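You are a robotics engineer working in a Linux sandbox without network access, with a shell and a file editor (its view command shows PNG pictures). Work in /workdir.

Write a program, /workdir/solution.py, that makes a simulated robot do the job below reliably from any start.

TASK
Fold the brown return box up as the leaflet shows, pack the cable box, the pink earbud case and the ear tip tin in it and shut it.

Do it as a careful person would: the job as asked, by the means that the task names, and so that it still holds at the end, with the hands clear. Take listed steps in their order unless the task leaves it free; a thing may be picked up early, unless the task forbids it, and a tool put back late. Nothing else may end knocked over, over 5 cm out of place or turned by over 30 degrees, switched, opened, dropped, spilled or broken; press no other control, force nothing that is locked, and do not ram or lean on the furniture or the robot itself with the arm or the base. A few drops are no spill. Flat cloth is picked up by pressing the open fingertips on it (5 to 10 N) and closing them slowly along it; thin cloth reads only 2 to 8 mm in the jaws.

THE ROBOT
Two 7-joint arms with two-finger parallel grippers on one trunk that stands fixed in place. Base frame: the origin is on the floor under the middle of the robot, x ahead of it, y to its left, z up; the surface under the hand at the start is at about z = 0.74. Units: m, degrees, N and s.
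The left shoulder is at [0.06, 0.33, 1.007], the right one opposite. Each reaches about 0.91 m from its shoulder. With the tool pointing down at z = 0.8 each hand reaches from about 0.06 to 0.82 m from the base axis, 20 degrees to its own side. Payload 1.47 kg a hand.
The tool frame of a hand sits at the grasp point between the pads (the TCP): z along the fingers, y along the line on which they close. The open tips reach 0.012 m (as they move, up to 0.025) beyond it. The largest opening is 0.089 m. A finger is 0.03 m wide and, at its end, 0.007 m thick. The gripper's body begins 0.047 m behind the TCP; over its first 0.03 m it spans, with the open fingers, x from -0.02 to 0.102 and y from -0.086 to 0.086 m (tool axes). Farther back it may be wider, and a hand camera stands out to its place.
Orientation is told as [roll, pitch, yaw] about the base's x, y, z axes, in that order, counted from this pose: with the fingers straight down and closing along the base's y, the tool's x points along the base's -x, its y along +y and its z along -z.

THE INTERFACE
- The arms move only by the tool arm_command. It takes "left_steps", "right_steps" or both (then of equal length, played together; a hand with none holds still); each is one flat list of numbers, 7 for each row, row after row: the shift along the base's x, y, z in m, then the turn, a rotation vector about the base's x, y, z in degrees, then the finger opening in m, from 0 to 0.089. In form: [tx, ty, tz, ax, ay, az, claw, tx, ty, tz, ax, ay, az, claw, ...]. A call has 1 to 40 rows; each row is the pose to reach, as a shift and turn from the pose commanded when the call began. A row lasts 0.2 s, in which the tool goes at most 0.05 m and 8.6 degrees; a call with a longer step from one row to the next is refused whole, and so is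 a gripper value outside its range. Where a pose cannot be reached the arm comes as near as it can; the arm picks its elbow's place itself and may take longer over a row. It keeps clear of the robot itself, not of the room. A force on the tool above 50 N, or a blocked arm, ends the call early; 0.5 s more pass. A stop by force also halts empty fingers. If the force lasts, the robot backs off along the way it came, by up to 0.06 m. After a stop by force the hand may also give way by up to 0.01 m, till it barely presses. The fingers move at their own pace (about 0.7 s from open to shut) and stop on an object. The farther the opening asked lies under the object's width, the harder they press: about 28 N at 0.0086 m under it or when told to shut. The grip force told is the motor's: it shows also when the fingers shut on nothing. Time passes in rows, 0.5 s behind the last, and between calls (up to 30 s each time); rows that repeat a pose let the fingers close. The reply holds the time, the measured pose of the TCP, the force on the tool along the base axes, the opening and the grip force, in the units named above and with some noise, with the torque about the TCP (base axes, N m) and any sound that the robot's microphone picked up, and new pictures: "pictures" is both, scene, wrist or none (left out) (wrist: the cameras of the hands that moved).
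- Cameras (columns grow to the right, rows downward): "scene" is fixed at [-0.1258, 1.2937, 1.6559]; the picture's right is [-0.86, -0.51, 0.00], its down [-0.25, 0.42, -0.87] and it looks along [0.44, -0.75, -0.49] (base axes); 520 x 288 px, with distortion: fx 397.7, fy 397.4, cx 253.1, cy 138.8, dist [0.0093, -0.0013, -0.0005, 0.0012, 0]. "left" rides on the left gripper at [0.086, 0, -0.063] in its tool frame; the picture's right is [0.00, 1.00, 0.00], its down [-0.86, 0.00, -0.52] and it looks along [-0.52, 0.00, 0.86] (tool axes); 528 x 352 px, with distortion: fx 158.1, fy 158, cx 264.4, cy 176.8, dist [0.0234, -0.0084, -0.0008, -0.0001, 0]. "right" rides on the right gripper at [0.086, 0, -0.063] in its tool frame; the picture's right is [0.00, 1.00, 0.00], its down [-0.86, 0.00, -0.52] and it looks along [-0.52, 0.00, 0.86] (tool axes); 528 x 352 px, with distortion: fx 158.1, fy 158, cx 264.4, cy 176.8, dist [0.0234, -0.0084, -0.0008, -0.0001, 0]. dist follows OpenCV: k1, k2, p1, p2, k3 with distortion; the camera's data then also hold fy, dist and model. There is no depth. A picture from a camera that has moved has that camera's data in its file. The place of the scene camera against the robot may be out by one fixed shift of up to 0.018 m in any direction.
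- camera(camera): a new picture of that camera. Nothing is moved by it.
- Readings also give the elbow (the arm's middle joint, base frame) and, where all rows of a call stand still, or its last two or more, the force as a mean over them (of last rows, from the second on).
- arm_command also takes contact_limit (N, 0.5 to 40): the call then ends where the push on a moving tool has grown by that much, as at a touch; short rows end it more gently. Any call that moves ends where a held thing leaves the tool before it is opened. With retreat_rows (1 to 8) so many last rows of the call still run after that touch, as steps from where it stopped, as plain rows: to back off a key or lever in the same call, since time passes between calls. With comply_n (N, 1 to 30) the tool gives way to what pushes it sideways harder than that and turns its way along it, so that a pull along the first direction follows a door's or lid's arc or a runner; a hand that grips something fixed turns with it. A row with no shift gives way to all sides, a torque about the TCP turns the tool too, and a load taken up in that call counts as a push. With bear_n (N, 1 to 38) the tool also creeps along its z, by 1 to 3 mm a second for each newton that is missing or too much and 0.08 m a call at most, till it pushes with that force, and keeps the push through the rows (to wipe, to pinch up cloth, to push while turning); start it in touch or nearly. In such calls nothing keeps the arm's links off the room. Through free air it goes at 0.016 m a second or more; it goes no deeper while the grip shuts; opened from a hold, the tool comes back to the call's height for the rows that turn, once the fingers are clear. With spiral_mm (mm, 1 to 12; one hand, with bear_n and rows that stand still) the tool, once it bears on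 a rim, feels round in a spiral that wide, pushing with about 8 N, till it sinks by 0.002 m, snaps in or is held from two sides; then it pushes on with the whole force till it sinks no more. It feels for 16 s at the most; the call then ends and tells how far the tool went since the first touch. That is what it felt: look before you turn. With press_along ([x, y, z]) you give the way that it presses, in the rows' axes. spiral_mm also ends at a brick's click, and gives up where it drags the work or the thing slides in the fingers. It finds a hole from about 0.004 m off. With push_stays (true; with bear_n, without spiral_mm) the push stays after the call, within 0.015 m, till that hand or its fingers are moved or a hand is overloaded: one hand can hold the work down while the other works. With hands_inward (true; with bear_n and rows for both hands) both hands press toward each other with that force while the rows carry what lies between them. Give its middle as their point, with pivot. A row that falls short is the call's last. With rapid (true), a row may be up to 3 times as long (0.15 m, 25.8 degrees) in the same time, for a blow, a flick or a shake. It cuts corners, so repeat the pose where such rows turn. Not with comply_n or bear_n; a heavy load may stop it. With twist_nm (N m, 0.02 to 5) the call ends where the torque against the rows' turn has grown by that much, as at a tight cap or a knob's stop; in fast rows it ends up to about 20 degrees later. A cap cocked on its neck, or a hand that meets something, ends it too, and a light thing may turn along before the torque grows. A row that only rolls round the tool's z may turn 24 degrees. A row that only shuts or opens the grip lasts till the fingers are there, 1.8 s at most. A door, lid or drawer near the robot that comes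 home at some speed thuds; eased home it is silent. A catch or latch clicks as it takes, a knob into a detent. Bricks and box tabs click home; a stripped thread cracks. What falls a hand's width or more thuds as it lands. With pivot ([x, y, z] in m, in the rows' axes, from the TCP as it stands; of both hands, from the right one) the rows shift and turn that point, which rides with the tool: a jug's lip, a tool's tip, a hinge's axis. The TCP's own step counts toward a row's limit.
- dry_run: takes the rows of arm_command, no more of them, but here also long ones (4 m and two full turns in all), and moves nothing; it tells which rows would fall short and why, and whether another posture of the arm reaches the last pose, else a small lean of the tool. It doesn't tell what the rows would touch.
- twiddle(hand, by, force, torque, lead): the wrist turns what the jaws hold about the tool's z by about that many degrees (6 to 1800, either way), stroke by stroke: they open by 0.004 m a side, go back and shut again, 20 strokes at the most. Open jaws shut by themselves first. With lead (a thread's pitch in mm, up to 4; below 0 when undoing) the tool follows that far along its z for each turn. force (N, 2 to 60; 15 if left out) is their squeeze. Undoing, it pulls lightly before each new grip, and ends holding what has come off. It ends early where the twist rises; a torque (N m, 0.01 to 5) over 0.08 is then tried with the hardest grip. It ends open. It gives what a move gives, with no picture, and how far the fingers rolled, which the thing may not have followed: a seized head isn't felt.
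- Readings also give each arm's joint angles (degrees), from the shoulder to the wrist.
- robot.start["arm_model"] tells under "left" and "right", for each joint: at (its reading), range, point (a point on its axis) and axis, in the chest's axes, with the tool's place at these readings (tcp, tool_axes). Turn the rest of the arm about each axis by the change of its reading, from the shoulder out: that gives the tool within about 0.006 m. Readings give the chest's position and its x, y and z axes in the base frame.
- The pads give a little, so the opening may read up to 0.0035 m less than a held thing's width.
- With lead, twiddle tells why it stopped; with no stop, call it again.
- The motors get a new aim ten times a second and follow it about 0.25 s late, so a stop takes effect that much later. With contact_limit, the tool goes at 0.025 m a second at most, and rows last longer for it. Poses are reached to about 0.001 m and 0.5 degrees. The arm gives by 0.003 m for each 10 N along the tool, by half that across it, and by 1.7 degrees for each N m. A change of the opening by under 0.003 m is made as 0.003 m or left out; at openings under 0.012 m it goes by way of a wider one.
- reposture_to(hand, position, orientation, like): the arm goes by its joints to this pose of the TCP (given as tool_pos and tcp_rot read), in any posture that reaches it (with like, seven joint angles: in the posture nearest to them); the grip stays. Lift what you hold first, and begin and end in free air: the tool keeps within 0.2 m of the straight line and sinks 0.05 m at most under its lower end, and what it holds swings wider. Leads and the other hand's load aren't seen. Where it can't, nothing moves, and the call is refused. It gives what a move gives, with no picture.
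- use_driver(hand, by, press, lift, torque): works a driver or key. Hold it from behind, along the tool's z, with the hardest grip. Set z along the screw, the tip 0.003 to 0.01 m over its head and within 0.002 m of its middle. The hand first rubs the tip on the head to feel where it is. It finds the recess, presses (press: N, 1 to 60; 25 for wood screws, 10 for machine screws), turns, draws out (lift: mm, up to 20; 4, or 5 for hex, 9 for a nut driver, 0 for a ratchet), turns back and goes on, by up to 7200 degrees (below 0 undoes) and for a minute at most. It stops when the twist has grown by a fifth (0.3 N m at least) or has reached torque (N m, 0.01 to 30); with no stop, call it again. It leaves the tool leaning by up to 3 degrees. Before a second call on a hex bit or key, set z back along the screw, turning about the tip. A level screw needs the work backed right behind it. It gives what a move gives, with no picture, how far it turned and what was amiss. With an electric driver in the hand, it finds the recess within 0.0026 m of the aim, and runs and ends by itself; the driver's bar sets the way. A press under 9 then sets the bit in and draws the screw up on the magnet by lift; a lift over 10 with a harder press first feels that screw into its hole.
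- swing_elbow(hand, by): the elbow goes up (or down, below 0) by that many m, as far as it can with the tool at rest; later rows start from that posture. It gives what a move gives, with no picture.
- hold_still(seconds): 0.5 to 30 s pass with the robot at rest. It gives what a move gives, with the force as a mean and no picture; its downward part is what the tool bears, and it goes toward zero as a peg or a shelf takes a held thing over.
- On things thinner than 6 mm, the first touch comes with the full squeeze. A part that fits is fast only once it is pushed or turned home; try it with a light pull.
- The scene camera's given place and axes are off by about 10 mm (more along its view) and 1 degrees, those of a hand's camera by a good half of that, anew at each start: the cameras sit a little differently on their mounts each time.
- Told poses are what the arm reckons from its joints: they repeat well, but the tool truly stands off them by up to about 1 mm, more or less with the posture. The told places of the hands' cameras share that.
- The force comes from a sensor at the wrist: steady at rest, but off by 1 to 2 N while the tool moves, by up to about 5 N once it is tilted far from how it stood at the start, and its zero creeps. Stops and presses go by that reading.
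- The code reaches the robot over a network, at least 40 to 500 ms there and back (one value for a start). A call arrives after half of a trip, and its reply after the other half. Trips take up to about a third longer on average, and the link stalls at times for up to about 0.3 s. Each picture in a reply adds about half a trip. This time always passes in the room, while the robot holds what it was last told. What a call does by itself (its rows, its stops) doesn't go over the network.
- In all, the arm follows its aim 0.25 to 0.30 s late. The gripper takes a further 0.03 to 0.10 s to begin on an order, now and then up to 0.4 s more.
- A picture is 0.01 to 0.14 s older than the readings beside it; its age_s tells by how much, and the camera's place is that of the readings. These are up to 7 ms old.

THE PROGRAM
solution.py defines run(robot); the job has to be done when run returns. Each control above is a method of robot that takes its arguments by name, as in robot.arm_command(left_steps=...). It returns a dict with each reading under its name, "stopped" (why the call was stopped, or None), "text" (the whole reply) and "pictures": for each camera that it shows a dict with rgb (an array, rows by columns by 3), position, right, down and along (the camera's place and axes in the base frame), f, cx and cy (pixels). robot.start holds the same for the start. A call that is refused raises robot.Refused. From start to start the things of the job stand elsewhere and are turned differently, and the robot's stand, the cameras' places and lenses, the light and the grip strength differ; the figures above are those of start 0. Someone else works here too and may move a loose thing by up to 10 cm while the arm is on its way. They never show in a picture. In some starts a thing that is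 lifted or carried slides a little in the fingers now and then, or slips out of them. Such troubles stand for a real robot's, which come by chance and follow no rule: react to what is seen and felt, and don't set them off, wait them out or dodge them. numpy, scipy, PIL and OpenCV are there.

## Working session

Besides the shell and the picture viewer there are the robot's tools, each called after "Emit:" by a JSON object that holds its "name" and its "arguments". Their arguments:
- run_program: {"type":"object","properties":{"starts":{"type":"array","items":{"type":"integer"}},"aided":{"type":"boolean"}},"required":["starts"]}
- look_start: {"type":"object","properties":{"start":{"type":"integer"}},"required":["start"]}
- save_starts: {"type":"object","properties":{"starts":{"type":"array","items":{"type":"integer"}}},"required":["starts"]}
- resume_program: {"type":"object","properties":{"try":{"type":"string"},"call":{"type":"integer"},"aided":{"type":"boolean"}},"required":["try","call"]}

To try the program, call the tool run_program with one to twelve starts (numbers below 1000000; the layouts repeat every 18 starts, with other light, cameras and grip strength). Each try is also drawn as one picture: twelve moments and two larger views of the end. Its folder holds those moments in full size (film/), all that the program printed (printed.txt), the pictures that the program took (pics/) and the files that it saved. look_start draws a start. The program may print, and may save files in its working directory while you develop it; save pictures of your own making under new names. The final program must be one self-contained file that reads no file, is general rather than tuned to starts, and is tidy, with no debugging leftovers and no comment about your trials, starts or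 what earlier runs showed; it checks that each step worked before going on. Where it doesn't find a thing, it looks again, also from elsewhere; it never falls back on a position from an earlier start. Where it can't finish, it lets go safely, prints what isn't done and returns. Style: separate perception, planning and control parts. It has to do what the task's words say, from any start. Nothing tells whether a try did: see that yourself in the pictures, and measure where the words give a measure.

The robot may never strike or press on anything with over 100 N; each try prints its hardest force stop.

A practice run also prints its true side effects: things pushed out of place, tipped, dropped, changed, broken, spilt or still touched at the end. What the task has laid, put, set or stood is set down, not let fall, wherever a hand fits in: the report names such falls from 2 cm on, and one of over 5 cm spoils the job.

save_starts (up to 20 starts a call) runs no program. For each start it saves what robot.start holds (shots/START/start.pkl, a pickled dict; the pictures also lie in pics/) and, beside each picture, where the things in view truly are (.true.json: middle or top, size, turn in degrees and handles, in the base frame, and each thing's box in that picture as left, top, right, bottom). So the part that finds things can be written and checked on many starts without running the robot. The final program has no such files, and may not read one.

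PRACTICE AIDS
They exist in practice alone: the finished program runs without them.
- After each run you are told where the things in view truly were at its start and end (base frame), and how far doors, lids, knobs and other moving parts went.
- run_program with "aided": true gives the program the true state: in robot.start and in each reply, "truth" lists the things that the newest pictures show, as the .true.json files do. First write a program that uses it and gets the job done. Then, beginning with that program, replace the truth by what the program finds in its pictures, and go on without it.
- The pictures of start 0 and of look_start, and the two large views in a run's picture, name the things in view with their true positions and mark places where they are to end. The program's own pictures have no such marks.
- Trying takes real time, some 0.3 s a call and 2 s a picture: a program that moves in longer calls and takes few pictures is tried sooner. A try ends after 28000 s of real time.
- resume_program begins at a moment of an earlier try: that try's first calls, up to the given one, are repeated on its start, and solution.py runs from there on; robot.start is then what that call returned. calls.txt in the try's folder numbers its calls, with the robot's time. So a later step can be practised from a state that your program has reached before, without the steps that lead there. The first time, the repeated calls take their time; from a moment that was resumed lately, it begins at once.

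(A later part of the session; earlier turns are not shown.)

```bash
cd /workdir && cat src/e_job.py
```

```text
# ======================================================================================
# The job
# ======================================================================================

def doubt(panel, angles):
    return [{panel: float(angle)} for angle in angles]


def panel_doubt(panel):
    return doubt(panel, range(0, 95, 9))


def ear_doubt(side, end):
    return doubt(f"{side} {end} ear", range(-45, 100, 9))


def side_doubts(side):
    return [panel_doubt(f"{side} side"), ear_doubt(side, "front"), ear_doubt(side, "back")]


def walls(front, top, inner):
    return {"front wall": front, "wall top": top, "inner wall": inner}


def tray(tipped, back_wall):
    return {"tipped": tipped, "back wall": back_wall}


def lid(back_wall, top, flap=55):
    return {"back wall": back_wall, "lid": top, "flap": flap}


UPRIGHT_DOUBTS = [doubt(f"{side} side", (72, 80, 88)) for side in HANDS]
LATCHED = walls(90, 82, 98)
STRAIGHT_WALL = [walls(0, 0, 0), walls(0, 4, 11), walls(0, 10, 4), walls(25, 11, 4), walls(44, 11, 4)]
BENT_WALL = [walls(front, *rest) for front in (15, 30, 45, 60) for rest in ((25, 30), (42, 45), (52, 62))]
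TRAY_DOUBT = [tray(a, 0) for a in (28, 34, 40, 46)] + [tray(0, a) for a in (0, 25, 33, 41, 50)]
TRAY_LOOKOUT = hover(0, 20, -90, 180)
OPEN_LID = doubt("back wall", (25, 33, 41, 50))
BENT_LID = [lid(40, 0), lid(50, 15), lid(50, 48), lid(70, 48), lid(84, 62, 70), lid(85, 78, 93), lid(87, 92, 90)]
SHUT = {**BENT_LID[-1], "left wing": 90, "right wing": 90}


class Job:
    """The steps of the leaflet and the packing, each with its check."""

    def __init__(self, robot):
        self.arms = Arms(robot)
        self.box = self.site = self.desk = self.free = self.holding = None
        self.crosswise = False
        self.things, self.packed = {}, set()

    def steps(self):
        return [("find the box and the things", self.survey),
                ("raise the right side", partial(self.raise_side, "right")),
                ("raise the left side", partial(self.raise_side, "left")),
                ("lay the box crosswise", self.lay_crosswise),
                ("fold the back ears in", partial(self.fold_ears, "back")),
                ("fold the front ears in", partial(self.fold_ears, "front")),
                ("raise the front wall", self.raise_front_wall),
                ("lock the inner wall", self.lock_inner_wall),
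                ("crease the back wall", self.tip_tray),
                ("fold the left wing", partial(self.fold_wing, "left")),
                ("fold the right wing", partial(self.fold_wing, "right")),
                ("fold the flap", self.fold_flap),
                ("raise the back wall", self.lower_tray),
                *((f"pack the {name}", partial(self.pack, name)) for name in PACKING),
                ("shut the lid", self.shut_lid)]

    def attempt(self, name, step, tries=6):
        for count in range(tries):
            try:
                if count:
                    self.withdraw()
                    self.look_around()
                step()
                return True
            except (Trouble, ValueError) as trouble:
                print(f"{name}: {trouble}")
        return False

    # ---- moving in the box's axes

    def go(self, hand, path, **options):
        return self.arms.move({hand: [self.box.pose(pose) for pose in path]}, **options)

    def go_both(self, left, right, **options):
        """Both hands get rows, so that one that only presses keeps its push."""
        paths = {hand: [self.box.pose(pose) for pose in path] or [self.arms.aim[hand]]
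                 for hand, path in zip(HANDS, (left, right))}
        self.arms.move(paths, **options)

    def travel_height(self):
        return max(165.0, max(face[..., 2].max() for face in self.box.faces().values()) + 75)

    def travel(self, hand, pose):
        if self.arms.twisted(hand):
            self.go_home(hand)
        self.arms.travel(hand, pose, self.travel_height())

    def fly(self, hand, pose):
        self.travel(hand, self.box.pose(pose))

    def go_home(self, hand, *busy):
        pose = home(hand, self.box.y, self.arms.aim[OTHER[hand]].p[1], *busy)
        twisted = self.arms.twisted(hand)
        self.arms.travel(hand, pose, self.travel_height())
        if twisted or self.arms.twisted(hand):
            self.arms.move({hand: [pose + 80 * Z]})
            self.arms.unwind(hand, pose + 80 * Z)

    def release(self):
        if self.holding:
            hand, self.holding = self.holding[0], None
            self.go_home(hand)

    def withdraw(self):
        """Let go of whatever the jaws hold and take both hands away."""
        self.holding = None
        for hand in sorted(HANDS, key=lambda hand: -self.arms.pose(hand).p[2]):
            self.arms.let_go(hand)
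            self.arms.move({hand: [self.arms.aim[hand] + max(120 - self.arms.aim[hand].p[2], 10) * Z]}, pace=20)
        if self.box:
            for hand in HANDS:
                self.go_home(hand)

    # ---- looking

    def sweep_views(self):
        """Pairs of pictures of the desk, each from other places."""
        for x, y, yaw in ((560, 165, 180), (480, 185, 90), (440, 230, 180), (520, 260, 135), (420, 150, 200)):
            self.arms.move({hand: transit(hand, self.arms.aim[hand], hover(x, s * y - 15, s * yaw, 270), 0)
                            for hand, s in SIGN.items()})
            yield [self.arms.look(hand) for hand in HANDS]

    def survey(self):
        """Find the blank and the things, learn how the cameras sit, and plan where to work."""
        pictures = self.arms.reply["pictures"]
        views = [self.arms.view(hand, pictures[hand]) for hand in HANDS if hand in pictures]
        for hand in HANDS:
            self.arms.unwind(hand, hover(430, 240 * SIGN[hand], 180, 280))
        for pair in self.sweep_views():
            views = views[-4:] + pair
            if len(views) < 6:
                continue
            guess = search_box(views, Box(500, 0, 0), np.arange(0, 360, 5))
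            box, quality = fit_box(views, guess, calibrate=True, spans=(10, 6, 3, 2.5))
            for view in views:
                view.mask_robot()
            things = [find_thing(views, thing) for thing in THINGS]
            if quality > 0.8 and all(things):
                self.box, self.things = box, {thing.name: thing for thing in things}
                self.desk = DeskMap(views, box, things)
                self.site = choose_site(self.desk)
                self.free = keep_free(box, self.site, sides_done=False)
                return
        raise Trouble("they are not all in sight")

    def look_around(self):
        """Find the box and the things again, wherever they have got to."""
        if self.box is None:
            return
        missing, best = set(self.things) - self.packed, (self.box, 0.45)
        for pair in self.sweep_views():
            fits = [locate_box(view, self.box, []) for view in pair]
            best = max(best, *fits, key=lambda fit: fit[1])
            missing -= self.note_things(pair, 450)
            if best[1] > 0.6 and not missing:
                break
        if best[0].offset(self.box) > 35:
            self.box = best[0]
        for hand in HANDS:
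            self.go_home(hand)

    def sight(self, views, thing, within):
        """A thing as these pictures show it, not too far from where it was.

        Against the card of the tray the cable box is found by its shape as well, in case its print is hidden."""
        def possible(foot):
            distance = np.linalg.norm(foot - thing.foot)
            return distance < 25 or (distance < within and not self.desk.taken(foot))

        found = find_thing(views, thing, possible)
        if found is None and thing.name == CABLE_BOX.name and self.box.fold("back wall") > 10:
            return find_thing(views, thing, self.box.has_in_tray, by_print=False)
        return found

    def note_things(self, views, within=130):
        """Follow things that have moved; gives the names of all that were seen."""
        seen = {name: self.sight(views, thing, 130 if name in self.packed else within)
                for name, thing in self.things.items()}
        for name, found in seen.items():
            if found and np.linalg.norm(found.foot - self.things[name].foot) > 12:
                self.things[name] = found
        return {name for name, found in seen.items() if found}

    def observe(self, hand, *doubts):
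        """Look at the box from where the hand is; gives how far it was from where it was known."""
        view = self.arms.look(hand)
        box, quality = locate_box(view, self.box, doubts)
        if quality < 0.45:
            raise Trouble("the box does not look as it should")
        moved, self.box = self.box.offset(box), box
        self.note_things([view])
        return moved

    def inspect(self, hand, lookout, *doubts):
        for _ in range(3):
            self.fly(hand, lookout)
            if self.observe(hand, *doubts) < 20:
                return
        raise Trouble("the box does not stay where it is")

    def expect(self, panel, least):
        if self.box.fold(panel) < least:
            raise Trouble(f"the {panel} stands at {self.box.fold(panel):.0f} degrees only")

    # ---- making room and holding the box down

    def in_the_way(self):
        return [name for name, thing in self.things.items()
                if self.free is not None and DESK_GRID.read(self.free, thing.hull()).min() < 4]

    def clear_things(self):
        for _ in range(6):
            if not self.in_the_way():
                return
            self.release()
            self.park(self.in_the_way()[0], self.free)
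        raise Trouble("things are in the way")

    def restore_order(self):
        """Take things out of the way, and put the box back if it has been pushed off its site."""
        self.clear_things()
        if self.crosswise and self.box.offset(self.site) > 45 and self.box.fold("tipped") < 10:
            self.lay_crosswise()

    def prepare(self, hand, lookout, hold, *doubts):
        """Have the other hand hold the box down, and see the box from this one."""
        other = OTHER[hand]
        for _ in range(4):
            self.restore_order()
            if self.holding != (other, *hold.p):
                self.release()
                self.go_home(hand)
                self.fly(other, hold + 70 * Z)
                self.fly(hand, lookout)
                if self.observe(hand, *doubts) > 12 or self.in_the_way():
                    self.go_home(hand)
                    self.go_home(other)
                    continue
                self.holding = (other, *hold.p)
                self.go(other, way_down(hold, self.box), pace=20, rest=0)
                self.arms.press(other, self.box.pose(hold))
            self.fly(hand, lookout)
            if self.observe(hand, *doubts) < 12 and not self.in_the_way():
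                return
            self.go_home(hand)
            self.release()
        raise Trouble("the box does not stay where it is")

    # ---- folding

    def push_on(self, hand, crease):
        return self.arms.force(hand) @ self.box.axes @ crease.way

    def curl_edge(self, hand, crease, top=40):
        """Feel for the desk and the panel's edge and curl it up.  Gives the crease as felt."""
        self.fly(hand, crease.at_edge(7) + 70 * Z)
        rise = self.arms.feel_desk(hand, self.box.pose(crease.at_edge(7)))
        crease = crease.shifted((rise - 0.5) * Z)
        self.go(hand, [crease.at_edge(2), crease.at_edge(-4.5)], pace=1.5, rest=2)
        pose, aim = self.arms.pose(hand), self.arms.aim[hand]
        held_back = (pose.p - aim.p) @ self.box.axes @ crease.way + (pose.opening - aim.opening) / 2
        crease = crease.shifted((held_back - 4.5) * crease.way)
        compliance = give(hand, self.box, crease.hinge)
        self.go(hand, crease.curl(compliance, 0), pace=2, rest=2)
        missing = crease.PUSH - self.push_on(hand, crease)
        deeper = crease.shifted(-0.8 * np.clip(missing, -3, 5) * crease.way)
        self.go(hand, deeper.curl(compliance, 0) * 2 + deeper.curl(compliance, top), pace=3, rest=2)
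        caught = self.push_on(hand, crease) > 4
        self.go(hand, crease.let_go(), pace=6)
        if not caught:
            raise Trouble("the finger slid off the edge")
        return crease

    def fold_panel(self, hand, panel, crease, top, lean, dwell, spread=False):
        """Fold a panel over and hold it there for `dwell` seconds, so that the crease sets."""
        if self.box.fold(panel) < 17:
            crease = self.curl_edge(hand, crease)
        else:
            self.fly(hand, crease.let_go()[-1] + 70 * Z)
            self.go(hand, crease.let_go()[-1:], pace=20)
        if not self.go(hand, crease.hook(), pace=4, rest=0, contact_limit=8.0):
            raise Trouble(f"the finger did not get under the {panel}")
        self.go(hand, crease.fold_over(top, lean), pace=7, rest=2)
        self.arms.wait(0.4 * dwell)
        self.arms.make_up(hand, 0.4)
        self.arms.wait(0.6 * dwell)
        self.go(hand, crease.leave(top, lean, spread), pace=12, rest=0)
        self.box = self.box.folded({panel: top / 2})

    def raise_side(self, side):
        lookout, panel = hover(60, 160 * SIGN[side], 180), f"{side} side"
        self.free = keep_free(self.box, self.site, sides_done=False)
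        if side == "left" and choose_side_place(self.box, self.site) is not self.box:
            self.carry_box(choose_side_place(self.box, self.site))
        self.prepare(side, lookout, side_holder(OTHER[side], self.box), panel_doubt(panel))
        self.fold_panel(side, panel, SIDES[side], 165, 12, dwell=7, spread=True)
        self.inspect(side, lookout, *side_doubts(side))
        self.expect(panel, 60)

    def carry_box(self, goal):
        """Take the blank by its right side and lay it down elsewhere."""
        lookout = hover(60, -130, 180)
        self.clear_things()
        self.release()
        self.go_home("left")
        self.inspect("right", lookout, *side_doubts("right"))
        if self.box.offset(goal) < 20:
            return
        if self.in_the_way():
            raise Trouble("a thing has been put in the way")
        lean = np.clip(90 - self.box.fold("right side"), 4, 25)
        self.fly("right", side_grip(lean, 44) + 70 * Z)
        if not self.go("right", [side_grip(lean, 44)], pace=20, contact_limit=10.0):
            raise Trouble("a finger met the side")
        self.arms.squeeze("right", 0)
        if not self.arms.grips("right", CARD, 2):
            raise Trouble("the jaws missed the side")
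        lifted = side_grip(25, 0) + 30 * Z
        self.go("right", [lifted], pace=10, turn=4, carrying=True)
        places = box_way(self.box, goal)
        try:
            self.arms.move({"right": [place.pose(lifted) for place in places]}, pace=18, turn=6, carrying=True)
        finally:
            self.box = nearest_place(places, lifted, self.arms.pose("right"))
< truncated lines 340-389 >
... self.holding is None:
            self.prepare("left", hover(-130, 20, -90), end_holder("right"),
                         BENT_WALL + [LATCHED] if bent else STRAIGHT_WALL)
        clicks = self.arms.clicks
        approach, roll = inner_wall_roll(bent)
        self.fly("left", approach[0])
        self.go("left", approach, pace=20, rest=0)
        self.box = self.box.folded(walls(45, 52, 62))
        self.go("left", roll, pace=5)
        self.arms.wait(2.0)
        if not any(self.pinch_walls() for _ in range(3)):
            raise Trouble("the inner wall does not close on the ears")
        self.go("left", [wall_pinch(0, 9), hover(-58, 0, -90, 14, 30)], rest=2)
        self.go("left", [hover(-58, 0, -90, 70, 30), hover(-58, 0, -90, 70, 0)], pace=20, rest=2)
        for v, depth in ((0, 5), (50, 7), (-50, 7)):
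            if self.arms.clicks < clicks + 2:
                self.go("left", [hover(-58, v, -90, 62, 0), hover(-58, v, -90, 57, 0)], rest=0)
                self.go("left", [hover(-58, v, -90, 53 - depth, 0)], pace=2)
                self.go("left", [hover(-58, v, -90, 62, 0)], rest=0)
        self.box = self.box.folded(LATCHED)
        self.go_home("left")
        self.holding = None
        self.inspect("right", hover(20, 20, -90), BENT_WALL + [LATCHED])
        self.expect("inner wall", 80)
        self.box = self.box.folded(LATCHED)

    def pinch_walls(self):
        """Squeeze the inner wall home, drawing it up so that its tabs ride over the floor."""
        self.go("left", [wall_pinch(*row) for row in ((31, 12), (31, 5), (24, 5), (18, 6), (10, 8))], pace=3)
        for height in (9, 11, 13, 15):
            self.go("left", [wall_pinch(0, height)], rest=2)
            if 7 < self.arms.pose("left").opening < 10.8:
                return True
        return False

    def grip_front_wall(self, height):
        tipped = self.box.fold("tipped")
        astride = wall_grip(height, tipped, 40)
        self.fly("right", astride - 65 * astride.axes[:, 2])
        if not self.go("right", [astride], pace=20, contact_limit=10.0):
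            raise Trouble("a finger met the front wall")
        self.arms.squeeze("right", 0)
        if not self.arms.grips("right", 9.5, 3):
            raise Trouble("the jaws missed the front wall")

    def swing_tray(self, height, start, end):
        path = [wall_grip(height, angle, 0) for angle in np.linspace(start, end, int(abs(end - start) / 10) + 2)]
        self.go("right", path, pace=15, turn=6, carrying=True)

    def let_tray_go(self, height, tipped):
        self.arms.squeeze("right", 34)
        astride = wall_grip(height, tipped, 34)
        self.go("right", [astride - 60 * astride.axes[:, 2]], pace=20, rest=0)

    def tip_tray(self):
        """Crease the back wall by tipping the tray over it, and leave the lid lying flat."""
        lookout = hover(20, 20, -90)
        self.restore_order()
        self.inspect("right", lookout, TRAY_DOUBT)
        self.grip_front_wall(18)
        self.swing_tray(18, self.box.fold("tipped"), 91)
        self.arms.wait(2.0)
        self.swing_tray(18, 91, 38)
        self.let_tray_go(18, 38)
        self.box = self.box.folded(tray(38, 0))
        self.inspect("right", hover(60, 20, -90, 170), TRAY_DOUBT)
        self.expect("tipped", 25)
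        self.box = self.box.folded({"back wall": 0})

    def hold_lid(self, lookout, panel):
        doubts = [panel_doubt(panel)] if self.holding else [TRAY_DOUBT, panel_doubt(panel)]
        self.prepare("right", lookout, LID_HOLDER, *doubts)
        self.box = self.box.folded(tray(38, 0))

    def fold_wing(self, side):
        lookout, panel = hover(260, 110 * SIGN[side], 180), f"{side} wing"
        self.hold_lid(lookout, panel)
        self.fold_panel("right", panel, WINGS[side], 165, 12, dwell=2.5)
        self.inspect("right", lookout, panel_doubt(panel))
        self.expect(panel, 65)

    def fold_flap(self):
        lookout = hover(310, 20, -90)
        self.hold_lid(lookout, "flap")
        self.fold_panel("right", "flap", FLAP, 104, 30, dwell=1.5)
        self.inspect("right", lookout, panel_doubt("flap"))
        self.expect("flap", 32)

    def lower_tray(self):
        """Set the tray back on its floor, which lifts the back wall and the lid."""
        lookout = hover(20, 20, -90, 180)
        self.go_home("right")
        self.release()
        self.free = None
        self.inspect("right", lookout, TRAY_DOUBT)
        if self.box.fold("tipped") > 10:
            self.grip_front_wall(26)
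            self.swing_tray(26, self.box.fold("tipped"), 0)
            self.let_tray_go(26, 0)
            self.box = self.box.folded(tray(0, 35))
            self.inspect("right", lookout, TRAY_DOUBT)
        self.expect("back wall", 15)
        self.box = self.box.folded({"tipped": 0})

    # ---- handling the things

    def obstacles(self, name):
        return Obstacles(self.desk, self.box, [thing for thing in self.things.values() if thing.name != name])

    def sight_closely(self, hand, thing, above):
        """Look at a thing from a pose above it and, since glare can hide it, from both sides of that."""
        self.travel(hand, above)
        found = self.sight([self.arms.look(hand)], thing, 150)
        for side in (1, -1):
            if found is None:
                self.travel(hand, above + 80 * side * above.axes[:, 1] + (self.travel_height() - above.p[2]) * Z)
                found = self.sight([self.arms.look(hand)], thing, 150)
                self.travel(hand, above)
        if found is None:
            raise Trouble(f"the {thing.name} is not where it was")
        return found

    def pick(self, hand, name, spans, leans=(0,)):
        """Look at a thing from close by and grip it.  Gives the hand's pose and the span between the jaws."""
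        for _ in range(4):
            thing = self.things[name]
            grip, span = choose_grip(hand, thing, self.obstacles(name), spans, leans)
            self.go_home(OTHER[hand], thing.y)
            found = self.things[name] = self.sight_closely(hand, thing, grip.opened(WIDE) + 82 * Z)
            turn = 0 if thing.round else wrap(found.yaw - thing.yaw, period=180)
            if np.linalg.norm(found.foot - thing.foot) < 15 and abs(turn) < 20:
                grip = grip.turned(spin(Z, turn), thing.foot) + (found.foot - thing.foot)
                return self.close_on(hand, name, grip, span), span
        raise Trouble(f"the {name} does not stay where it is")

    def close_on(self, hand, name, grip, span, tolerance=4.5):
        self.arms.move({hand: [grip + 60 * Z]}, pace=25)
        if not self.arms.move({hand: [grip]}, pace=5, contact_limit=5.0):
            raise Trouble(f"a finger met something beside the {name}")
        self.arms.squeeze(hand, span - 9)
        if not self.arms.grips(hand, span, tolerance):
            raise Trouble(f"the jaws missed the {name}")
        return grip.opened(span - 9)

    def put(self, hand, name, way, pose, span, depth=8.0):
        """Carry a thing along a way and set it down; gives how far above the pose it stood."""
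        try:
            self.arms.move({hand: way}, pace=25, carrying=True)
            if not self.arms.grips(hand, span, 4.5):
                raise Trouble(f"the {name} slipped out of the jaws")
            rise = self.arms.set_down(hand, pose, depth)
        finally:
            self.things[name] = held_thing(self.things[name], self.arms.pose(hand), span)
        self.arms.squeeze(hand, span + 7)
        self.arms.move({hand: [self.arms.aim[hand] - 50 * pose.axes[:, 2]]}, pace=15, rest=0)
        return rise

    def park(self, name, free):
        """Move a thing to where it is out of the way, and in plain reach."""
        thing = self.things[name]
        others = [other for other in self.things.values() if other is not thing]
        hands = [hand for hand in HANDS if in_plain_reach(hand, thing.foot)] or [nearer_hand(thing.foot)]
        hand, _ = choose_parking(hands, thing, others, self.desk, free)
        grip, span = self.pick(hand, name, (thing.width, thing.length), leans=(0, -25, 25))
        thing = self.things[name]
        _, spot = choose_parking([hand], thing, others, self.desk, free)
        there = grip + (spot - thing.foot)
        self.go_home(OTHER[hand], thing.y, spot[1])
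        self.put(hand, name, way_across(hand, grip, there, Obstacles(self.desk, self.box, [])), there, span)

    def look_into_tray(self, hand):
        self.go_home(OTHER[hand])
        self.inspect(hand, TRAY_LOOKOUT, OPEN_LID)

    def look_down_on(self, hand, name):
        """Find a thing at the tray however it lies.  Gives a picture taken from straight above it."""
        for _ in range(3):
            thing = self.things[name]
            self.fly(hand, overhead(self.box, thing.foot))
            view = self.arms.look(hand)
            found = self.sight([view], thing, 150) or find_block(view, thing, self.box, 40)
            if found is None:
                raise Trouble(f"the {name} is not where it was")
            self.things[name] = thing.at(found.x, found.y, found.yaw)
            if np.hypot(found.x - thing.x, found.y - thing.y) < 15:
                break
        return view

    def retrieve(self, hand, name):
        """Grip a thing that has fallen at the tray, at the height at which it is felt; one on edge is laid flat first.

        Gives the hand's pose and the span, or None for a thing that lies packed where the jaws cannot get at it."""
        for _ in range(3):
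            view = self.look_down_on(hand, name)
            thing, obstacles = self.things[name], self.obstacles(name)
            touch = choose_touch(hand, thing, self.box, obstacles)
            self.travel(hand, touch + 70 * Z)
            top = self.arms.feel_top(hand, touch)
            flat = self.sight([view], replace(thing, z=max(top - thing.height, 0)), 25)
            shape = flat or find_block(view, thing, self.box, top)
            if shape is None:
                raise Trouble(f"it is not clear how the {name} lies")
            grip, span = choose_grip(hand, shape, obstacles, (shape.width, shape.length))
            self.travel(hand, grip + 82 * Z)
            if flat and top < 45 and lies_packed(flat, self.box) and grip_gap(grip, span, obstacles) < -3:
                return None
            if flat:
                return self.close_on(hand, name, grip, span), span
            grip = self.close_on(hand, name, grip, span, tolerance=8)
            tilted = choose_tilt(hand, shape, grip, self.box, obstacles)
            way = transit(hand, grip, tilted + 45 * Z, grip.p[2] + 70)
            self.put(hand, name, way, tilted, self.arms.pose(hand).opening, depth=22)
            self.look_into_tray(hand)
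        raise Trouble(f"the {name} does not lie flat")

    def fetch(self, name):
        """Grip a thing that lies on the desk.  Gives the hand, its pose and the span between the jaws."""
        thing, spans, obstacles = self.things[name], PACKING[name][2:], self.obstacles(name)
        hand = nearer_hand(thing.foot)
        if not in_plain_reach(hand, thing.foot) or grip_gap(*choose_grip(hand, thing, obstacles, spans), obstacles) < -2:
            self.park(name, keep_free(self.box, self.box, sides_done=True))
            hand = nearer_hand(self.things[name].foot)
        return hand, self.pick(hand, name, spans)

    def pack(self, name):
        self.packed.discard(name)
        hand = nearer_hand(self.things[name].foot)
        self.look_into_tray(hand)
        if self.box.has_in_tray(self.things[name].foot, 45):
            hold = self.retrieve(hand, name)
        else:
            hand, hold = self.fetch(name)
        if hold:
            self.lay_in_tray(hand, name, *hold)
        self.packed.add(name)

    def lay_in_tray(self, hand, name, grip, span):
        way, slot = way_into_tray(hand, self.things[name], grip, span, self.box, self.obstacles(name))
        rise = self.put(hand, name, way, slot, span)
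        self.look_into_tray(hand)
        if rise + self.things[name].height > 44 or not lies_packed(self.things[name], self.box):
            raise Trouble(f"the {name} does not lie well in the tray")

    # ---- shutting

    def shut_lid(self):
        """The right hand swings the lid over; the left one steadies the tray, then tucks the flap in."""
        tried = "lid" in self.box.folds
        self.go_home("right")
        self.inspect("left", hover(-70, 20, -90, 180), BENT_LID if tried else OPEN_LID)
        for name in PACKING:
            if not tried and not lies_packed(self.things[name], self.box):
                self.pack(name)
                raise Trouble(f"the {name} had to be packed again")
        start = min(self.box.fold("back wall"), 60)
        seat = front_pusher(-63, 53, x=-3)
        steady = seat - give("left", self.box, seat.p) @ [-2, 0, 14]
        self.fly("left", seat + [-20, 0, 50])
        self.fly("right", under_lid(start) + [28, 0, 95])
        self.go_both([seat + 4 * Z], [under_lid(start) + 20 * X], pace=25)
        self.go_both([steady], [], pace=5, rest=2)
        self.box = self.box.folded(BENT_LID[2])
        rising = [under_lid(angle) for angle in np.linspace(start, 85, 6)]
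        self.go_both([], rising + [on_lid(88).opened(70)] + [on_lid(gape) for gape in (80, 70, 62, 55)], pace=12)
        self.go_both([seat, front_pusher(-63, 53, 38, -14), front_pusher(-63, 46, 42)], [], pace=4)
        self.go_both([], [on_lid(gape) for gape in (48, 42, 35, 29, 26)], pace=4)
        self.go_both([front_pusher(-70, 47, 42), front_pusher(-105, 60, 40), front_pusher(-108, 100)], [], pace=15)
        depth = -37 if tried else -39
        self.go_both(flap_push(26, depth), [], pace=5)
        self.go_both([front_pusher(depth - 1.5, 67.5, 24), front_pusher(-49, 66, 24)], [on_lid(20), on_lid(16)], pace=3)
        self.go_both([front_pusher(-75, 68, 28), front_pusher(-120, 110)], [], pace=12, rest=0)
        self.go_both([], [on_lid(10, 28), on_lid(4, 22), on_lid(1, 18)], pace=4, rest=2)
        borne_up = self.arms.pose("right").p[2] - self.arms.aim["right"].p[2]
        lifted = on_lid(0, 18).opened(86)
        self.go("right", [lifted + 4 * Z, lifted + [20, 0, 90]], pace=10, rest=0)
        if borne_up > 6:
            raise Trouble("the lid does not go down")
        self.go_home("right")
        self.fly("left", hover(0, 60, -90, 170))
        view = self.arms.look("left")
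        box, quality = locate_box(view, self.box.folded(SHUT), [])
        if quality < 0.3 or view.stray_card(box) > 0.08:
            raise Trouble("the lid has not stayed shut")
        self.box = box


def run(robot):
    job = Job(robot)
    steps = job.steps()
    for index, (name, step) in enumerate(steps):
        if not job.attempt(name, step):
            print("Not done:", "; ".join(name for name, _ in steps[index:]))
            break
    if not job.attempt("take the hands away", job.withdraw, tries=1):
        print("Not done: take the hands away")
```

```bash
cd /workdir && sed -n 338,392p src/e_job.py && sed -n 268,272p src/b_perception.py
```

```text
        finally:
            self.box = nearest_place(places, lifted, self.arms.pose("right"))
        self.go("right", [side_grip(6, 0) + 12 * Z], pace=10, turn=4, rest=0, carrying=True)
        rise = self.arms.set_down("right", self.box.pose(side_grip(0, 0)), depth=3)
        self.go("right", [side_grip(0, 0) + rise * Z, side_grip(0, 36) + rise * Z], rest=2)
        self.box = self.box.folded({"right side": 86})
        self.inspect("right", lookout, *side_doubts("right"))
        if self.box.offset(goal) > 20:
            raise Trouble("the blank slid in the jaws")

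    def lay_crosswise(self):
        self.free = keep_free(self.box, self.site, sides_done=True)
        self.carry_box(self.site)
        self.free, self.crosswise = keep_free(self.box, self.box, sides_done=True), True

    def fold_ears(self, end):
        hand, way = ("left", -1) if end == "front" else ("right", 1)
        lookout = hover(130 * way, 20, -90)
        doubts = [ear_doubt(side, end) for side in HANDS] + UPRIGHT_DOUBTS
        self.prepare(hand, lookout, end_holder(OTHER[hand]), *doubts)
        for side in HANDS:
            if self.box.fold(f"{side} {end} ear") < 65:
                sweep, back = ear_sweep(side, way)
                self.fly(hand, sweep[0])
                self.go(hand, sweep, pace=10, rest=0)
                self.arms.wait(3.5)
                self.go(hand, back, pace=15, rest=0)
        self.inspect(hand, lookout, *doubts)
        for side in HANDS:
            self.expect(f"{side} {end} ear", 65)

    def raise_front_wall(self):
        lookout = hover(-130, 20, -90)
        self.prepare("left", lookout, end_holder("right"), STRAIGHT_WALL)
        for side in HANDS:
            nudge = side_nudge(side)
            self.fly("left", nudge[0])
            self.go("left", nudge, pace=12, rest=2)
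            self.go("left", nudge[::-1], pace=20, rest=0)
            self.box = self.box.folded({f"{side} side": 88})
        hook, lift, away = front_wall_lift(self.curl_edge("left", INNER_WALL, top=45))
        if not self.go("left", hook, pace=4, rest=0, contact_limit=8.0):
            raise Trouble("the finger did not get under the inner wall")
        self.go("left", lift, pace=6, rest=2)
        self.go("left", away, pace=10, rest=0)
        self.box = self.box.folded(walls(44, 11, 4))
        self.inspect("left", lookout, STRAIGHT_WALL)
        self.expect("front wall", 25)

    def lock_inner_wall(self):
        bent = self.box.fold("wall top") + self.box.fold("inner wall") > 45
        if self.holding is None:
            self.prepare("left", hover(-130, 20, -90), end_holder("right"),
                         BENT_WALL + [LATCHED] if bent else STRAIGHT_WALL)
        clicks = self.arms.clicks
        rims = [view.project(faces[name].mean(0)) for name in choices[0] if name in faces]
        change = max(abs(trial.fold(name) - box.fold(name)) for name in choices[0])
        return ((view.silhouette(trial) != view.card) & view.clear).sum() - 4 * sum(map(view.edge_along, rims)) + change / 3

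    return min((box.folded(folds) for folds in choices), key=cost)
```

```bash
cd /workdir && cat src/b_perception.py
```

```text
# ======================================================================================
# Perception: pictures of the hand cameras in, places of the box and the things out
# ======================================================================================

class Grid:
    """Square cells over a level rectangle; rows run along x and columns along y."""

    def __init__(self, low, high, cell):
        self.low, self.cell = np.array(low, float), cell
        xs, ys = (np.arange(a, b, cell) for a, b in zip(low, high))
        self.points = np.stack([*np.meshgrid(xs, ys, indexing="ij"), np.zeros((len(xs), len(ys)))], -1)
        self.shape = self.points.shape[:2]

    def index(self, points):
        return (np.asarray(points)[..., :2] - self.low) / self.cell

    def read(self, values, points):
        cells = np.clip(np.round(self.index(points)).astype(int), 0, np.array(self.shape) - 1)
        return values[cells[..., 0], cells[..., 1]]

    def cover(self, outlines):
        return fill(self.shape, [self.index(points)[:, ::-1] for points in outlines])

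    def distance(self, mask):
        return cv2.distanceTransform((~mask).astype(np.uint8), cv2.DIST_L2, 5) * self.cell


DESK_GRID = Grid((60, -800), (1000, 640), 4.0)


def fill(shape, outlines):
    """Mask of the convex hulls of some sets of (column, row) points."""
    mask = np.zeros(shape, np.uint8)
    for points in outlines:
        hull = cv2.convexHull(np.round(np.clip(points, -4000, 4000) * 16).astype(np.int32))
        cv2.fillConvexPoly(mask, hull, 1, shift=4)
    return mask > 0


def grow(mask, radius):
    """The mask widened by so many cells, or narrowed for a radius below zero."""
    if radius < 0:
        return ~grow(~mask, -radius)
    return cv2.distanceTransform((~mask).astype(np.uint8), cv2.DIST_L2, 5) <= radius


def sample(image, pixels, mode=cv2.INTER_LINEAR):
    pixels = np.asarray(pixels, np.float32)
    return cv2.remap(image, pixels[..., 0], pixels[..., 1], mode)


class View:
    """One picture, freed of distortion and scaled in colour so that the dark mat reads 1."""

    def __init__(self, picture, hand, robot_balls, mounts):
        self.hand, self.balls, self.mounts = hand, robot_balls, mounts
        self.focal = np.array([picture["f"], picture.get("fy", picture["f"])])
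        self.middle = np.array([picture["cx"], picture["cy"]])
        self.told_origin = np.array(picture["position"]) * 1000 - DESK
        told_axes = np.array([picture[axis] for axis in ("right", "down", "along")]).T
        self.told_axes = Rotation.from_matrix(told_axes).as_matrix()
        lens = np.array([[self.focal[0], 0, self.middle[0]], [0, self.focal[1], self.middle[1]], [0, 0, 1]])
        dist = np.array(picture.get("dist", np.zeros(5)), float)
        rgb = np.asarray(picture["rgb"], np.float32)
        self.shape = rgb.shape[:2]
        self.inside = cv2.undistort(np.ones(self.shape, np.float32), lens, dist) > 0.99
        self.inside[:2] = self.inside[-2:] = self.inside[:, :2] = self.inside[:, -2:] = False
        self.pixels = np.stack(np.meshgrid(np.arange(self.shape[1]), np.arange(self.shape[0])), -1)
        self.mask_robot()
        rgb = cv2.undistort(rgb, lens, dist) + 1
        self.image = rgb / self._mat_colour(rgb)
        self._classify()

    def _mat_colour(self, rgb):
        spot = self.on_level(self.pixels, 0)
        soft = cv2.blur(rgb, (5, 5))
        grey = (np.ptp(np.log(soft), axis=-1) < 0.35) & (soft[..., 1] > 20) & (soft[..., 1] < 130)
        near = (abs(spot[..., 0] - 550) < 220) & (abs(spot[..., 1]) < 450)
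        chosen = grey & near & self.clear
        return np.median(soft[chosen if chosen.sum() > 500 else self.inside], axis=0)

    def _classify(self):
        soft = cv2.GaussianBlur(self.image, (0, 0), 0.9)
        red, green, blue = np.moveaxis(np.log(soft), -1, 0)
        warm, yellow = red - green, green - blue
        self.light = soft.mean(-1)
        self.grey = np.maximum(abs(warm), abs(yellow)) < 0.16
        self.mat = self.grey & (self.light > 0.6) & (self.light < 1.6)
        self.card = (yellow > 0.2) & (yellow < 1.0) & (warm > 0.1) & (warm > 0.34 * yellow) & (warm < 0.55)
        slope = np.hypot(*np.gradient(np.log(self.light)))
        self.edges = (np.minimum(cv2.dilate(slope, np.ones((3, 3))) / 0.06, 1) - 0.4) * ~grow(self.mat, 3)
        lemon = yellow > np.interp(self.light, [0.5, 1.6, 2.4, 3.2], [0.9, 0.48, 0.38, 0.17])
        rosy = warm > np.interp(self.light, [0.5, 0.7, 1.2, 2.5], [0.35, 0.22, 0.18, 0.11])
        self.colours = {TIN.name: lemon & (warm > 0) & (warm < 0.24 * yellow + 0.03),
                        EARBUD_CASE.name: rosy & (yellow < 0.3 * warm + 0.02) & (yellow > -0.3 * warm - 0.08),
                        CABLE_BOX.name: (warm < 0.1) & (yellow < 0.16) & (self.light < 1.5)}

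    def mask_robot(self):
        """Mark the pixels in which no hand or arm can stand in the way."""
        origin, _ = self.placement()
        rays = self.rays(self.pixels[::2, ::2])
        rays /= np.linalg.norm(rays, axis=-1, keepdims=True)
        margin = 3.0 if self.mounts[self.hand].any() else 8.0
        offsets = self.balls[:, :3] - origin
        reach = np.sqrt(np.maximum((offsets ** 2).sum(1) - (self.balls[:, 3] + margin) ** 2, 0))
        hidden = (rays @ offsets.T > reach).any(-1).astype(np.uint8)
        self.clear = self.inside & (cv2.resize(hidden, self.shape[::-1], interpolation=cv2.INTER_NEAREST) == 0)

    def placement(self, mount=None):
        """The camera's true place and axes, given how it sits on its mount."""
        mount = self.mounts[self.hand] if mount is None else mount
        turn = Rotation.from_rotvec(mount[3:], degrees=True).as_matrix()
        return self.told_origin + self.told_axes @ mount[:3], self.told_axes @ turn

    def project(self, points, mount=None):
        origin, axes = self.placement(mount)
        local = (points - origin) @ axes
        return local[..., :2] / np.maximum(local[..., 2:], 1.0) * self.focal + self.middle

    def rays(self, pixels):
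        flat = (pixels - self.middle) / self.focal
        return np.concatenate([flat, np.ones_like(flat[..., :1])], -1) @ self.placement()[1].T

    def on_level(self, pixels, height):
        origin, rays = self.placement()[0], self.rays(pixels)
        return origin + rays * (height - origin[2]) / np.minimum(rays[..., 2:], -1e-3)

    def shadow(self, points):
        """Where the camera sees these points against the desk."""
        origin = self.placement()[0]
        return origin + (points - origin) * origin[2] / np.maximum(origin[2] - points[..., 2:], 1.0)

    def from_above(self, layer, grid, height=0.0):
        return sample(np.asarray(layer, np.float32), self.project(grid.points + height * Z))

    def weight(self, grid, height=0.0):
        """How well each cell is seen: 1 straight under the camera, 0 where it is hidden."""
        offset = grid.points + height * Z - self.placement()[0]
        steepness = offset[..., 2] ** 2 / (offset ** 2).sum(-1)
        return steepness * (self.from_above(self.clear, grid, height) > 0.99)

    def silhouette(self, box):
        return fill(self.shape, [self.project(f.reshape(-1, 3)) for f in box.faces().values()])

    def stray_card(self, box):
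        """The share of card in a band just outside the box's outline."""
        body = self.silhouette(box)
        return self.card[grow(body, 14) & ~grow(body, 3) & self.clear].mean()

    def edge_along(self, corners):
        """Along a polygon: the pixels that lie on an edge within the card, less those that do not."""
        line = np.zeros(self.shape, np.uint8)
        cv2.polylines(line, [np.clip(corners, -4000, 4000).round().astype(np.int32)], True, 1)
        return self.edges[(line > 0) & self.clear].sum()


class Outline:
    """Points on the rim of a modelled box, each matched to an edge in one picture."""

    def __init__(self, view, box, span):
        self.view = view
        faces = box.faces()
        corners = np.vstack([face.reshape(-1, 3) for face in faces.values()])
        self.first, self.second, self.share, self.normals = self._rim(faces)
        start = view.project(self.points(corners))
        steps = np.arange(-span - 3, span + 3.01, 0.5)
        line = start[:, None] + steps[:, None] * self.normals[:, None]
        body = view.silhouette(box).astype(np.uint8)
        usable = (sample(view.clear.astype(np.uint8), line, cv2.INTER_NEAREST) > 0).all(1)
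        usable &= ~(sample(body, line[:, steps >= 1.5], cv2.INTER_NEAREST) > 0)[:, :8].any(1)
        self.expected = int(usable.sum())

        colour = sample(view.image, line)
        card = sample(view.card.astype(np.float32), line)
        change = np.linalg.norm(colour[:, 4:-8] - colour[:, 8:-4], axis=-1)
        drop = change * (card[:, :-12] > 0.5) * (card[:, 12:] < 0.5)
        best = drop.argmax(1)
        rows = np.arange(len(best))
        near = np.clip(best[:, None] + np.arange(-2, 3), 0, drop.shape[1] - 1)
        mass = change[rows[:, None], near] + 1e-6
        found = (steps[6:-6][near] * mass).sum(1) / mass.sum(1)
        keep = usable & (drop[rows, best] > 0.2)
        self.targets = (start + found[:, None] * self.normals)[keep]
        self.first, self.second, self.share, self.normals = (
            part[keep] for part in (self.first, self.second, self.share, self.normals))

    def _rim(self, faces):
        """Along each edge of each panel, the face that sticks out farther in the picture."""
        parts, base = [], 0
        for face in faces.values():
            count = face.shape[1]
            pixels = self.view.project(face)
            for a in range(count):
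                b = (a + 1) % count
                along = (pixels[:, b] - pixels[:, a]).mean(0)
                number = int(min(np.linalg.norm(along) / 3, np.linalg.norm(face[0, b] - face[0, a]) / 4))
                if number < 2:
                    continue
                normal = unit([along[1], -along[0]])
                outward = (pixels[:, [a, b]].mean(1) - pixels.mean((0, 1))) @ normal
                sign = np.sign(outward.sum())
                start = base + count * int(np.argmax(outward * sign))
                parts += [(start + a, start + b, (k + 1) / (number + 1), *(normal * sign)) for k in range(number)]
            base += 2 * count
        parts = np.array(parts or [(0, 0, 0, 1, 0)])
        return parts[:, 0].astype(int), parts[:, 1].astype(int), parts[:, 2:3], parts[:, 3:]

    def points(self, corners):
        return corners[self.first] * (1 - self.share) + corners[self.second] * self.share

    def errors(self, corners, mount=None):
        return ((self.view.project(self.points(corners), mount) - self.targets) * self.normals).sum(1)


def fit_box(views, box, loose=(), calibrate=False, spans=(8, 4, 2.5)):
    """Fit the box's place and the folds named in `loose` to the edges in some pictures.

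    With `calibrate` the cameras' mounts are fitted along with it.
    Gives the box and the share of its rim that was found where it belongs."""
    mounts = views[0].mounts
    hands = sorted({view.hand for view in views}) if calibrate else []
    spread = np.array([100, 100, 30] + [8] * len(loose) + [6, 6, 6, 0.7, 0.7, 0.7] * len(hands))

    def unpack(values):
        trial = Box(*values[:3], {**box.folds, **dict(zip(loose, values[3:]))})
        return trial, dict(zip(hands, values[3 + len(loose):].reshape(-1, 6)))

    def errors(values, outlines):
        trial, trial_mounts = unpack(values)
        corners = np.vstack([face.reshape(-1, 3) for face in trial.faces().values()])
        return np.concatenate([o.errors(corners, trial_mounts.get(o.view.hand)) for o in outlines])

    known = [box.x, box.y, box.yaw] + [box.fold(name) for name in loose]
    prior = np.r_[known, np.zeros(6 * len(hands))]
    values = np.concatenate([known] + [mounts[hand] for hand in hands])
    for span in spans:
        outlines = [Outline(view, unpack(values)[0], span) for view in views]
        values = least_squares(lambda v: np.r_[errors(v, outlines), 1.5 * (v - prior) / spread], values,
                               loss="cauchy", f_scale=span / 4, x_scale=spread, max_nfev=15).x
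        mounts.update(unpack(values)[1])
    expected = max(sum(outline.expected for outline in outlines), 60)
    return unpack(values)[0], (abs(errors(values, outlines)) < 1.3).sum() / expected


def search_box(views, box, turns):
    """The place on the desk, at one of some turns, where the box's shape best covers card."""
    evidence = sum(view.weight(DESK_GRID) * (2 * view.from_above(view.card, DESK_GRID) - 1) for view in views)
    evidence = cv2.copyMakeBorder(evidence.astype(np.float32), 90, 90, 90, 90, cv2.BORDER_CONSTANT)
    patch = Grid((-360, -360), (361, 361), DESK_GRID.cell)
    best_score, best = -np.inf, box
    for turn in turns:
        trial = box.moved(0, 0, turn)
        shape = patch.cover([views[-1].shadow(f.reshape(-1, 3)) - trial.origin for f in trial.faces().values()])
        template = 1.4 * shape - 0.4 * grow(shape, 6)
        scores = cv2.matchTemplate(evidence, template.astype(np.float32), cv2.TM_CCORR)
        if scores.max() > best_score:
            x, y, _ = DESK_GRID.points[np.unravel_index(scores.argmax(), scores.shape)]
            best_score, best = scores.max(), replace(trial, x=x, y=y)
    return best


def likeliest(view, box, choices):
    """The box with that one of some sets of folds whose shape and edges fit the picture best."""
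    def cost(trial):
        faces = trial.faces()
        rims = [view.project(faces[name].mean(0)) for name in choices[0] if name in faces]
        change = max(abs(trial.fold(name) - box.fold(name)) for name in choices[0])
        return ((view.silhouette(trial) != view.card) & view.clear).sum() - 4 * sum(map(view.edge_along, rims)) + change / 3

    return min((box.folded(folds) for folds in choices), key=cost)


def locate_box(view, box, doubts):
    """Follow the box from its last known state.  Each doubt lists folds that may be the case."""
    loose = sorted({name for choices in doubts for name in choices[0]})

    def settle(trial):
        for spans in ((9, 5), (4, 2.5)):
            for choices in doubts:
                trial = likeliest(view, trial, choices)
            trial, quality = fit_box([view], trial, loose, spans=spans)
        return trial, quality

    near = settle(box)
    if near[1] > 0.7:
        return near
    far = settle(search_box([view], box, np.arange(-60, 61, 5)))
    return far if far[1] > near[1] + 0.1 else near


def _blobs(mask):
    count, labels = cv2.connectedComponents(mask.astype(np.uint8))
    sizes = np.bincount(labels.ravel())
    return [labels == k for k in range(1, count) if sizes[k] >= 25]


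def _sight_coloured(view, thing):
    """Fit the thing's outline to each patch of its colour; gives (misfit, thing) pairs."""
    around = np.arange(0, 360, 10)
    ways = np.array([cos(around), sin(around)])
    sightings = []
    for blob in _blobs(grow(grow(view.colours[thing.name], 2), -2) & view.clear):
        pixels = view.pixels[blob]
        spots = view.on_level(pixels, thing.top - thing.height / 2)
        if not 0.7 < np.ptp(spots[:, :2] @ ways, axis=0).max() / thing.length < 1.7:
            continue
        whole = ~view.clear[tuple(np.clip(pixels[(pixels @ ways).argmax(0)] + np.round(2 * ways.T).astype(int),
                                          0, np.array(view.shape[::-1]) - 1).T[::-1])]
        if whole.sum() > 8:
            continue
        seen = (pixels @ ways).max(0)

        def errors(values):
            outline = (view.project(thing.at(*values[:3]).hull()) @ ways).max(0)
            return np.r_[(outline + values[3] - seen)[~whole], 0.5 * values[3]]

        fit = min((least_squares(errors, [*spots[:, :2].mean(0), yaw, 0.0], loss="soft_l1", diff_step=1e-3)
                   for yaw in (20.0, 80.0, 140.0)), key=lambda result: result.cost)
        scale = np.linalg.norm(spots.mean(0) - view.placement()[0]) / view.focal[0]
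        solid = blob.sum() / max(fill(view.shape, [pixels]).sum(), 1)
        misfit = (np.sqrt(np.mean(fit.fun ** 2)) + 0.3 * abs(fit.x[3])) * scale
        if misfit < 3.5 and solid > 0.55:
            sightings.append((misfit, thing.at(*fit.x[:3])))
    return sightings


def _sight_lettered(view, thing):
    """The cable box is as dark as the mat; it is told by the block of white print on its top.

    A white label or a reflection of the same size is brighter, or lies on another ground."""
    x, y, height = view.placement()[0]
    reach = min(1.5 * height, 480)
    grid = Grid((x - reach, y - reach), (x + reach, y + reach), 1.5)
    light = view.from_above(view.light, grid, thing.top)
    grey = view.from_above(view.grey, grid, thing.top) > 0.5
    clear = view.weight(grid, thing.top) > 0
    ground = cv2.morphologyEx(light, cv2.MORPH_OPEN, cv2.getStructuringElement(cv2.MORPH_ELLIPSE, (17, 17)))
    excess = np.where(grey & clear & (ground < 1.7), light - ground, 0)
    count, labels, stats, _ = cv2.connectedComponentsWithStats(grow(grow(excess > 0.4, 3), -3).astype(np.uint8))
    sightings = []
    for k in np.flatnonzero((stats[:, 4] > 150) & (stats[:, 4] < 700)):
        cells = labels == k
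        spots = grid.points[cells][:, :2]
        ink = np.maximum(excess[cells], 0)
        middle = np.average(spots, axis=0, weights=ink)
        variances, axes = np.linalg.eigh(np.cov(spots.T, aweights=ink))
        across, along = np.sqrt(12 * variances)
        found = thing.at(*middle, np.degrees(np.arctan2(axes[1, 1], axes[0, 1])))
        ring = grow(cells, 4) & ~grow(cells, 2)
        dark = (grey & clear & (light < 1.6))[ring].mean()
        glare = max(np.percentile(light[cells], 80) - 2.45, 0) + max(abs(np.median(ground[cells]) - 1.05) - 0.22, 0)
        misfit = abs(along - 42.5) / 4 + abs(across - 15.4) / 1.5 + 4 * (1 - dark) + 10 * glare
        if misfit < 3.5:
            sightings.append((misfit, found))
    return sightings


def find_thing(views, thing, possible=lambda foot: True, by_print=True):
    """The best supported sighting of a thing in some pictures, or None."""
    sight = _sight_lettered if by_print and thing.name == CABLE_BOX.name else _sight_coloured
    sightings = []
    for view in views:
        for misfit, found in sight(view, thing):
            distance = np.linalg.norm(found.foot - view.placement()[0])
            if distance < 650 and possible(found.foot):
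                sightings.append((found, 300 / distance / (1 + misfit)))

    def support(sighting):
        found, worth = sighting
        return worth + sum(w for other, w in sightings if np.linalg.norm(other.foot - found.foot) < 15)

    return max(sightings, key=support)[0] if sightings else None


def find_block(view, thing, box, top):
    """A thing at the tray that may stand on any side, as a block: from its colour, seen from above, and its top."""
    mask = grow(grow(view.colours[thing.name], -1), 1) & view.clear
    patches = [view.on_level(view.pixels[blob], top) for blob in _blobs(mask)]
    patches = [spots for spots in patches if len(spots) > 120 and box.has_in_tray(spots.mean(0), 45)
               and np.ptp(spots, axis=0).max() < 2 * thing.length]
    if not patches:
        return None
    (x, y), sides, yaw = cv2.minAreaRect(max(patches, key=len)[:, :2].astype(np.float32))
    base = max(top - thing.length, 0)
    return Thing(thing.name, max(sides), min(sides), top - base, 0, x, y, yaw + 90 * (sides[0] < sides[1]), base)


class DeskMap:
    """Which cells of the desk are bare, and which hold something that must be left alone."""

    def __init__(self, views, box, things):
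        grid = DESK_GRID
        xs = grid.points[..., 0]
        outlines = [f.reshape(-1, 3) for f in box.faces().values()] + [t.hull() for t in things]
        seen, mat, white = np.full((3, *grid.shape), 1e-6)
        for view in views:
            ours = grow(grid.cover([view.shadow(points) for points in outlines]), 5)
            weight = view.weight(grid) ** 2 * ~ours
            seen += weight
            mat += weight * view.from_above(view.mat, grid)
            white += weight * view.from_above(view.grey & (view.light >= 1.6), grid)
        visible = seen > 0.01
        covered = ~visible & grow(grid.cover(outlines), 10)
        mat, white = visible & (mat > 0.6 * seen), visible & (white > 0.6 * seen)
        self.front = self._front_edge(mat | white | covered, visible, box)
        band = (xs > self.front + 20) & (xs < self.front + 320)
        light_table = white & ((white & band).sum(0) > (mat & band).sum(0)) & (xs < self.front + 440)
        clutter = cv2.blur((~(mat | covered | light_table)).astype(np.float32), (3, 3)) > 0.3
        self.to_clutter = grid.distance(clutter & (xs > self.front + 16))
        self.bulky = grow(grow(clutter, -3), 5) | (xs <= self.front)
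        seam = grow(grow(grow(mat, -2), 6) & grow(light_table, -2), 1)
        self.to_unsafe = grid.distance(clutter | seam | (xs <= self.front))

    @staticmethod
    def _front_edge(level, seen, box):
        """The x at which the share of desk-like cells rises most, coming from the robot."""
        xs, ys = DESK_GRID.points[:, 0, 0], DESK_GRID.points[0, :, 1]
        rise = np.zeros(len(xs))
        columns = abs(ys - box.y) < 480
        for row in range(4, len(xs) - 4):
            both = seen[row - 3] & seen[row + 3] & columns
            rise[row] = level[row + 3, both].sum() - level[row - 3, both].sum()
        rise = np.convolve(rise * (xs < box.x - 30), np.ones(5), "same")
        return xs[rise.argmax()]

    def room(self, points):
        """How far some points lie from the nearest thing on the desk that is not ours."""
        return DESK_GRID.read(self.to_clutter, points)

    def taken(self, point):
        """Whether something large stands at this point, or the desk has ended."""
        return DESK_GRID.read(self.bulky, point)
```

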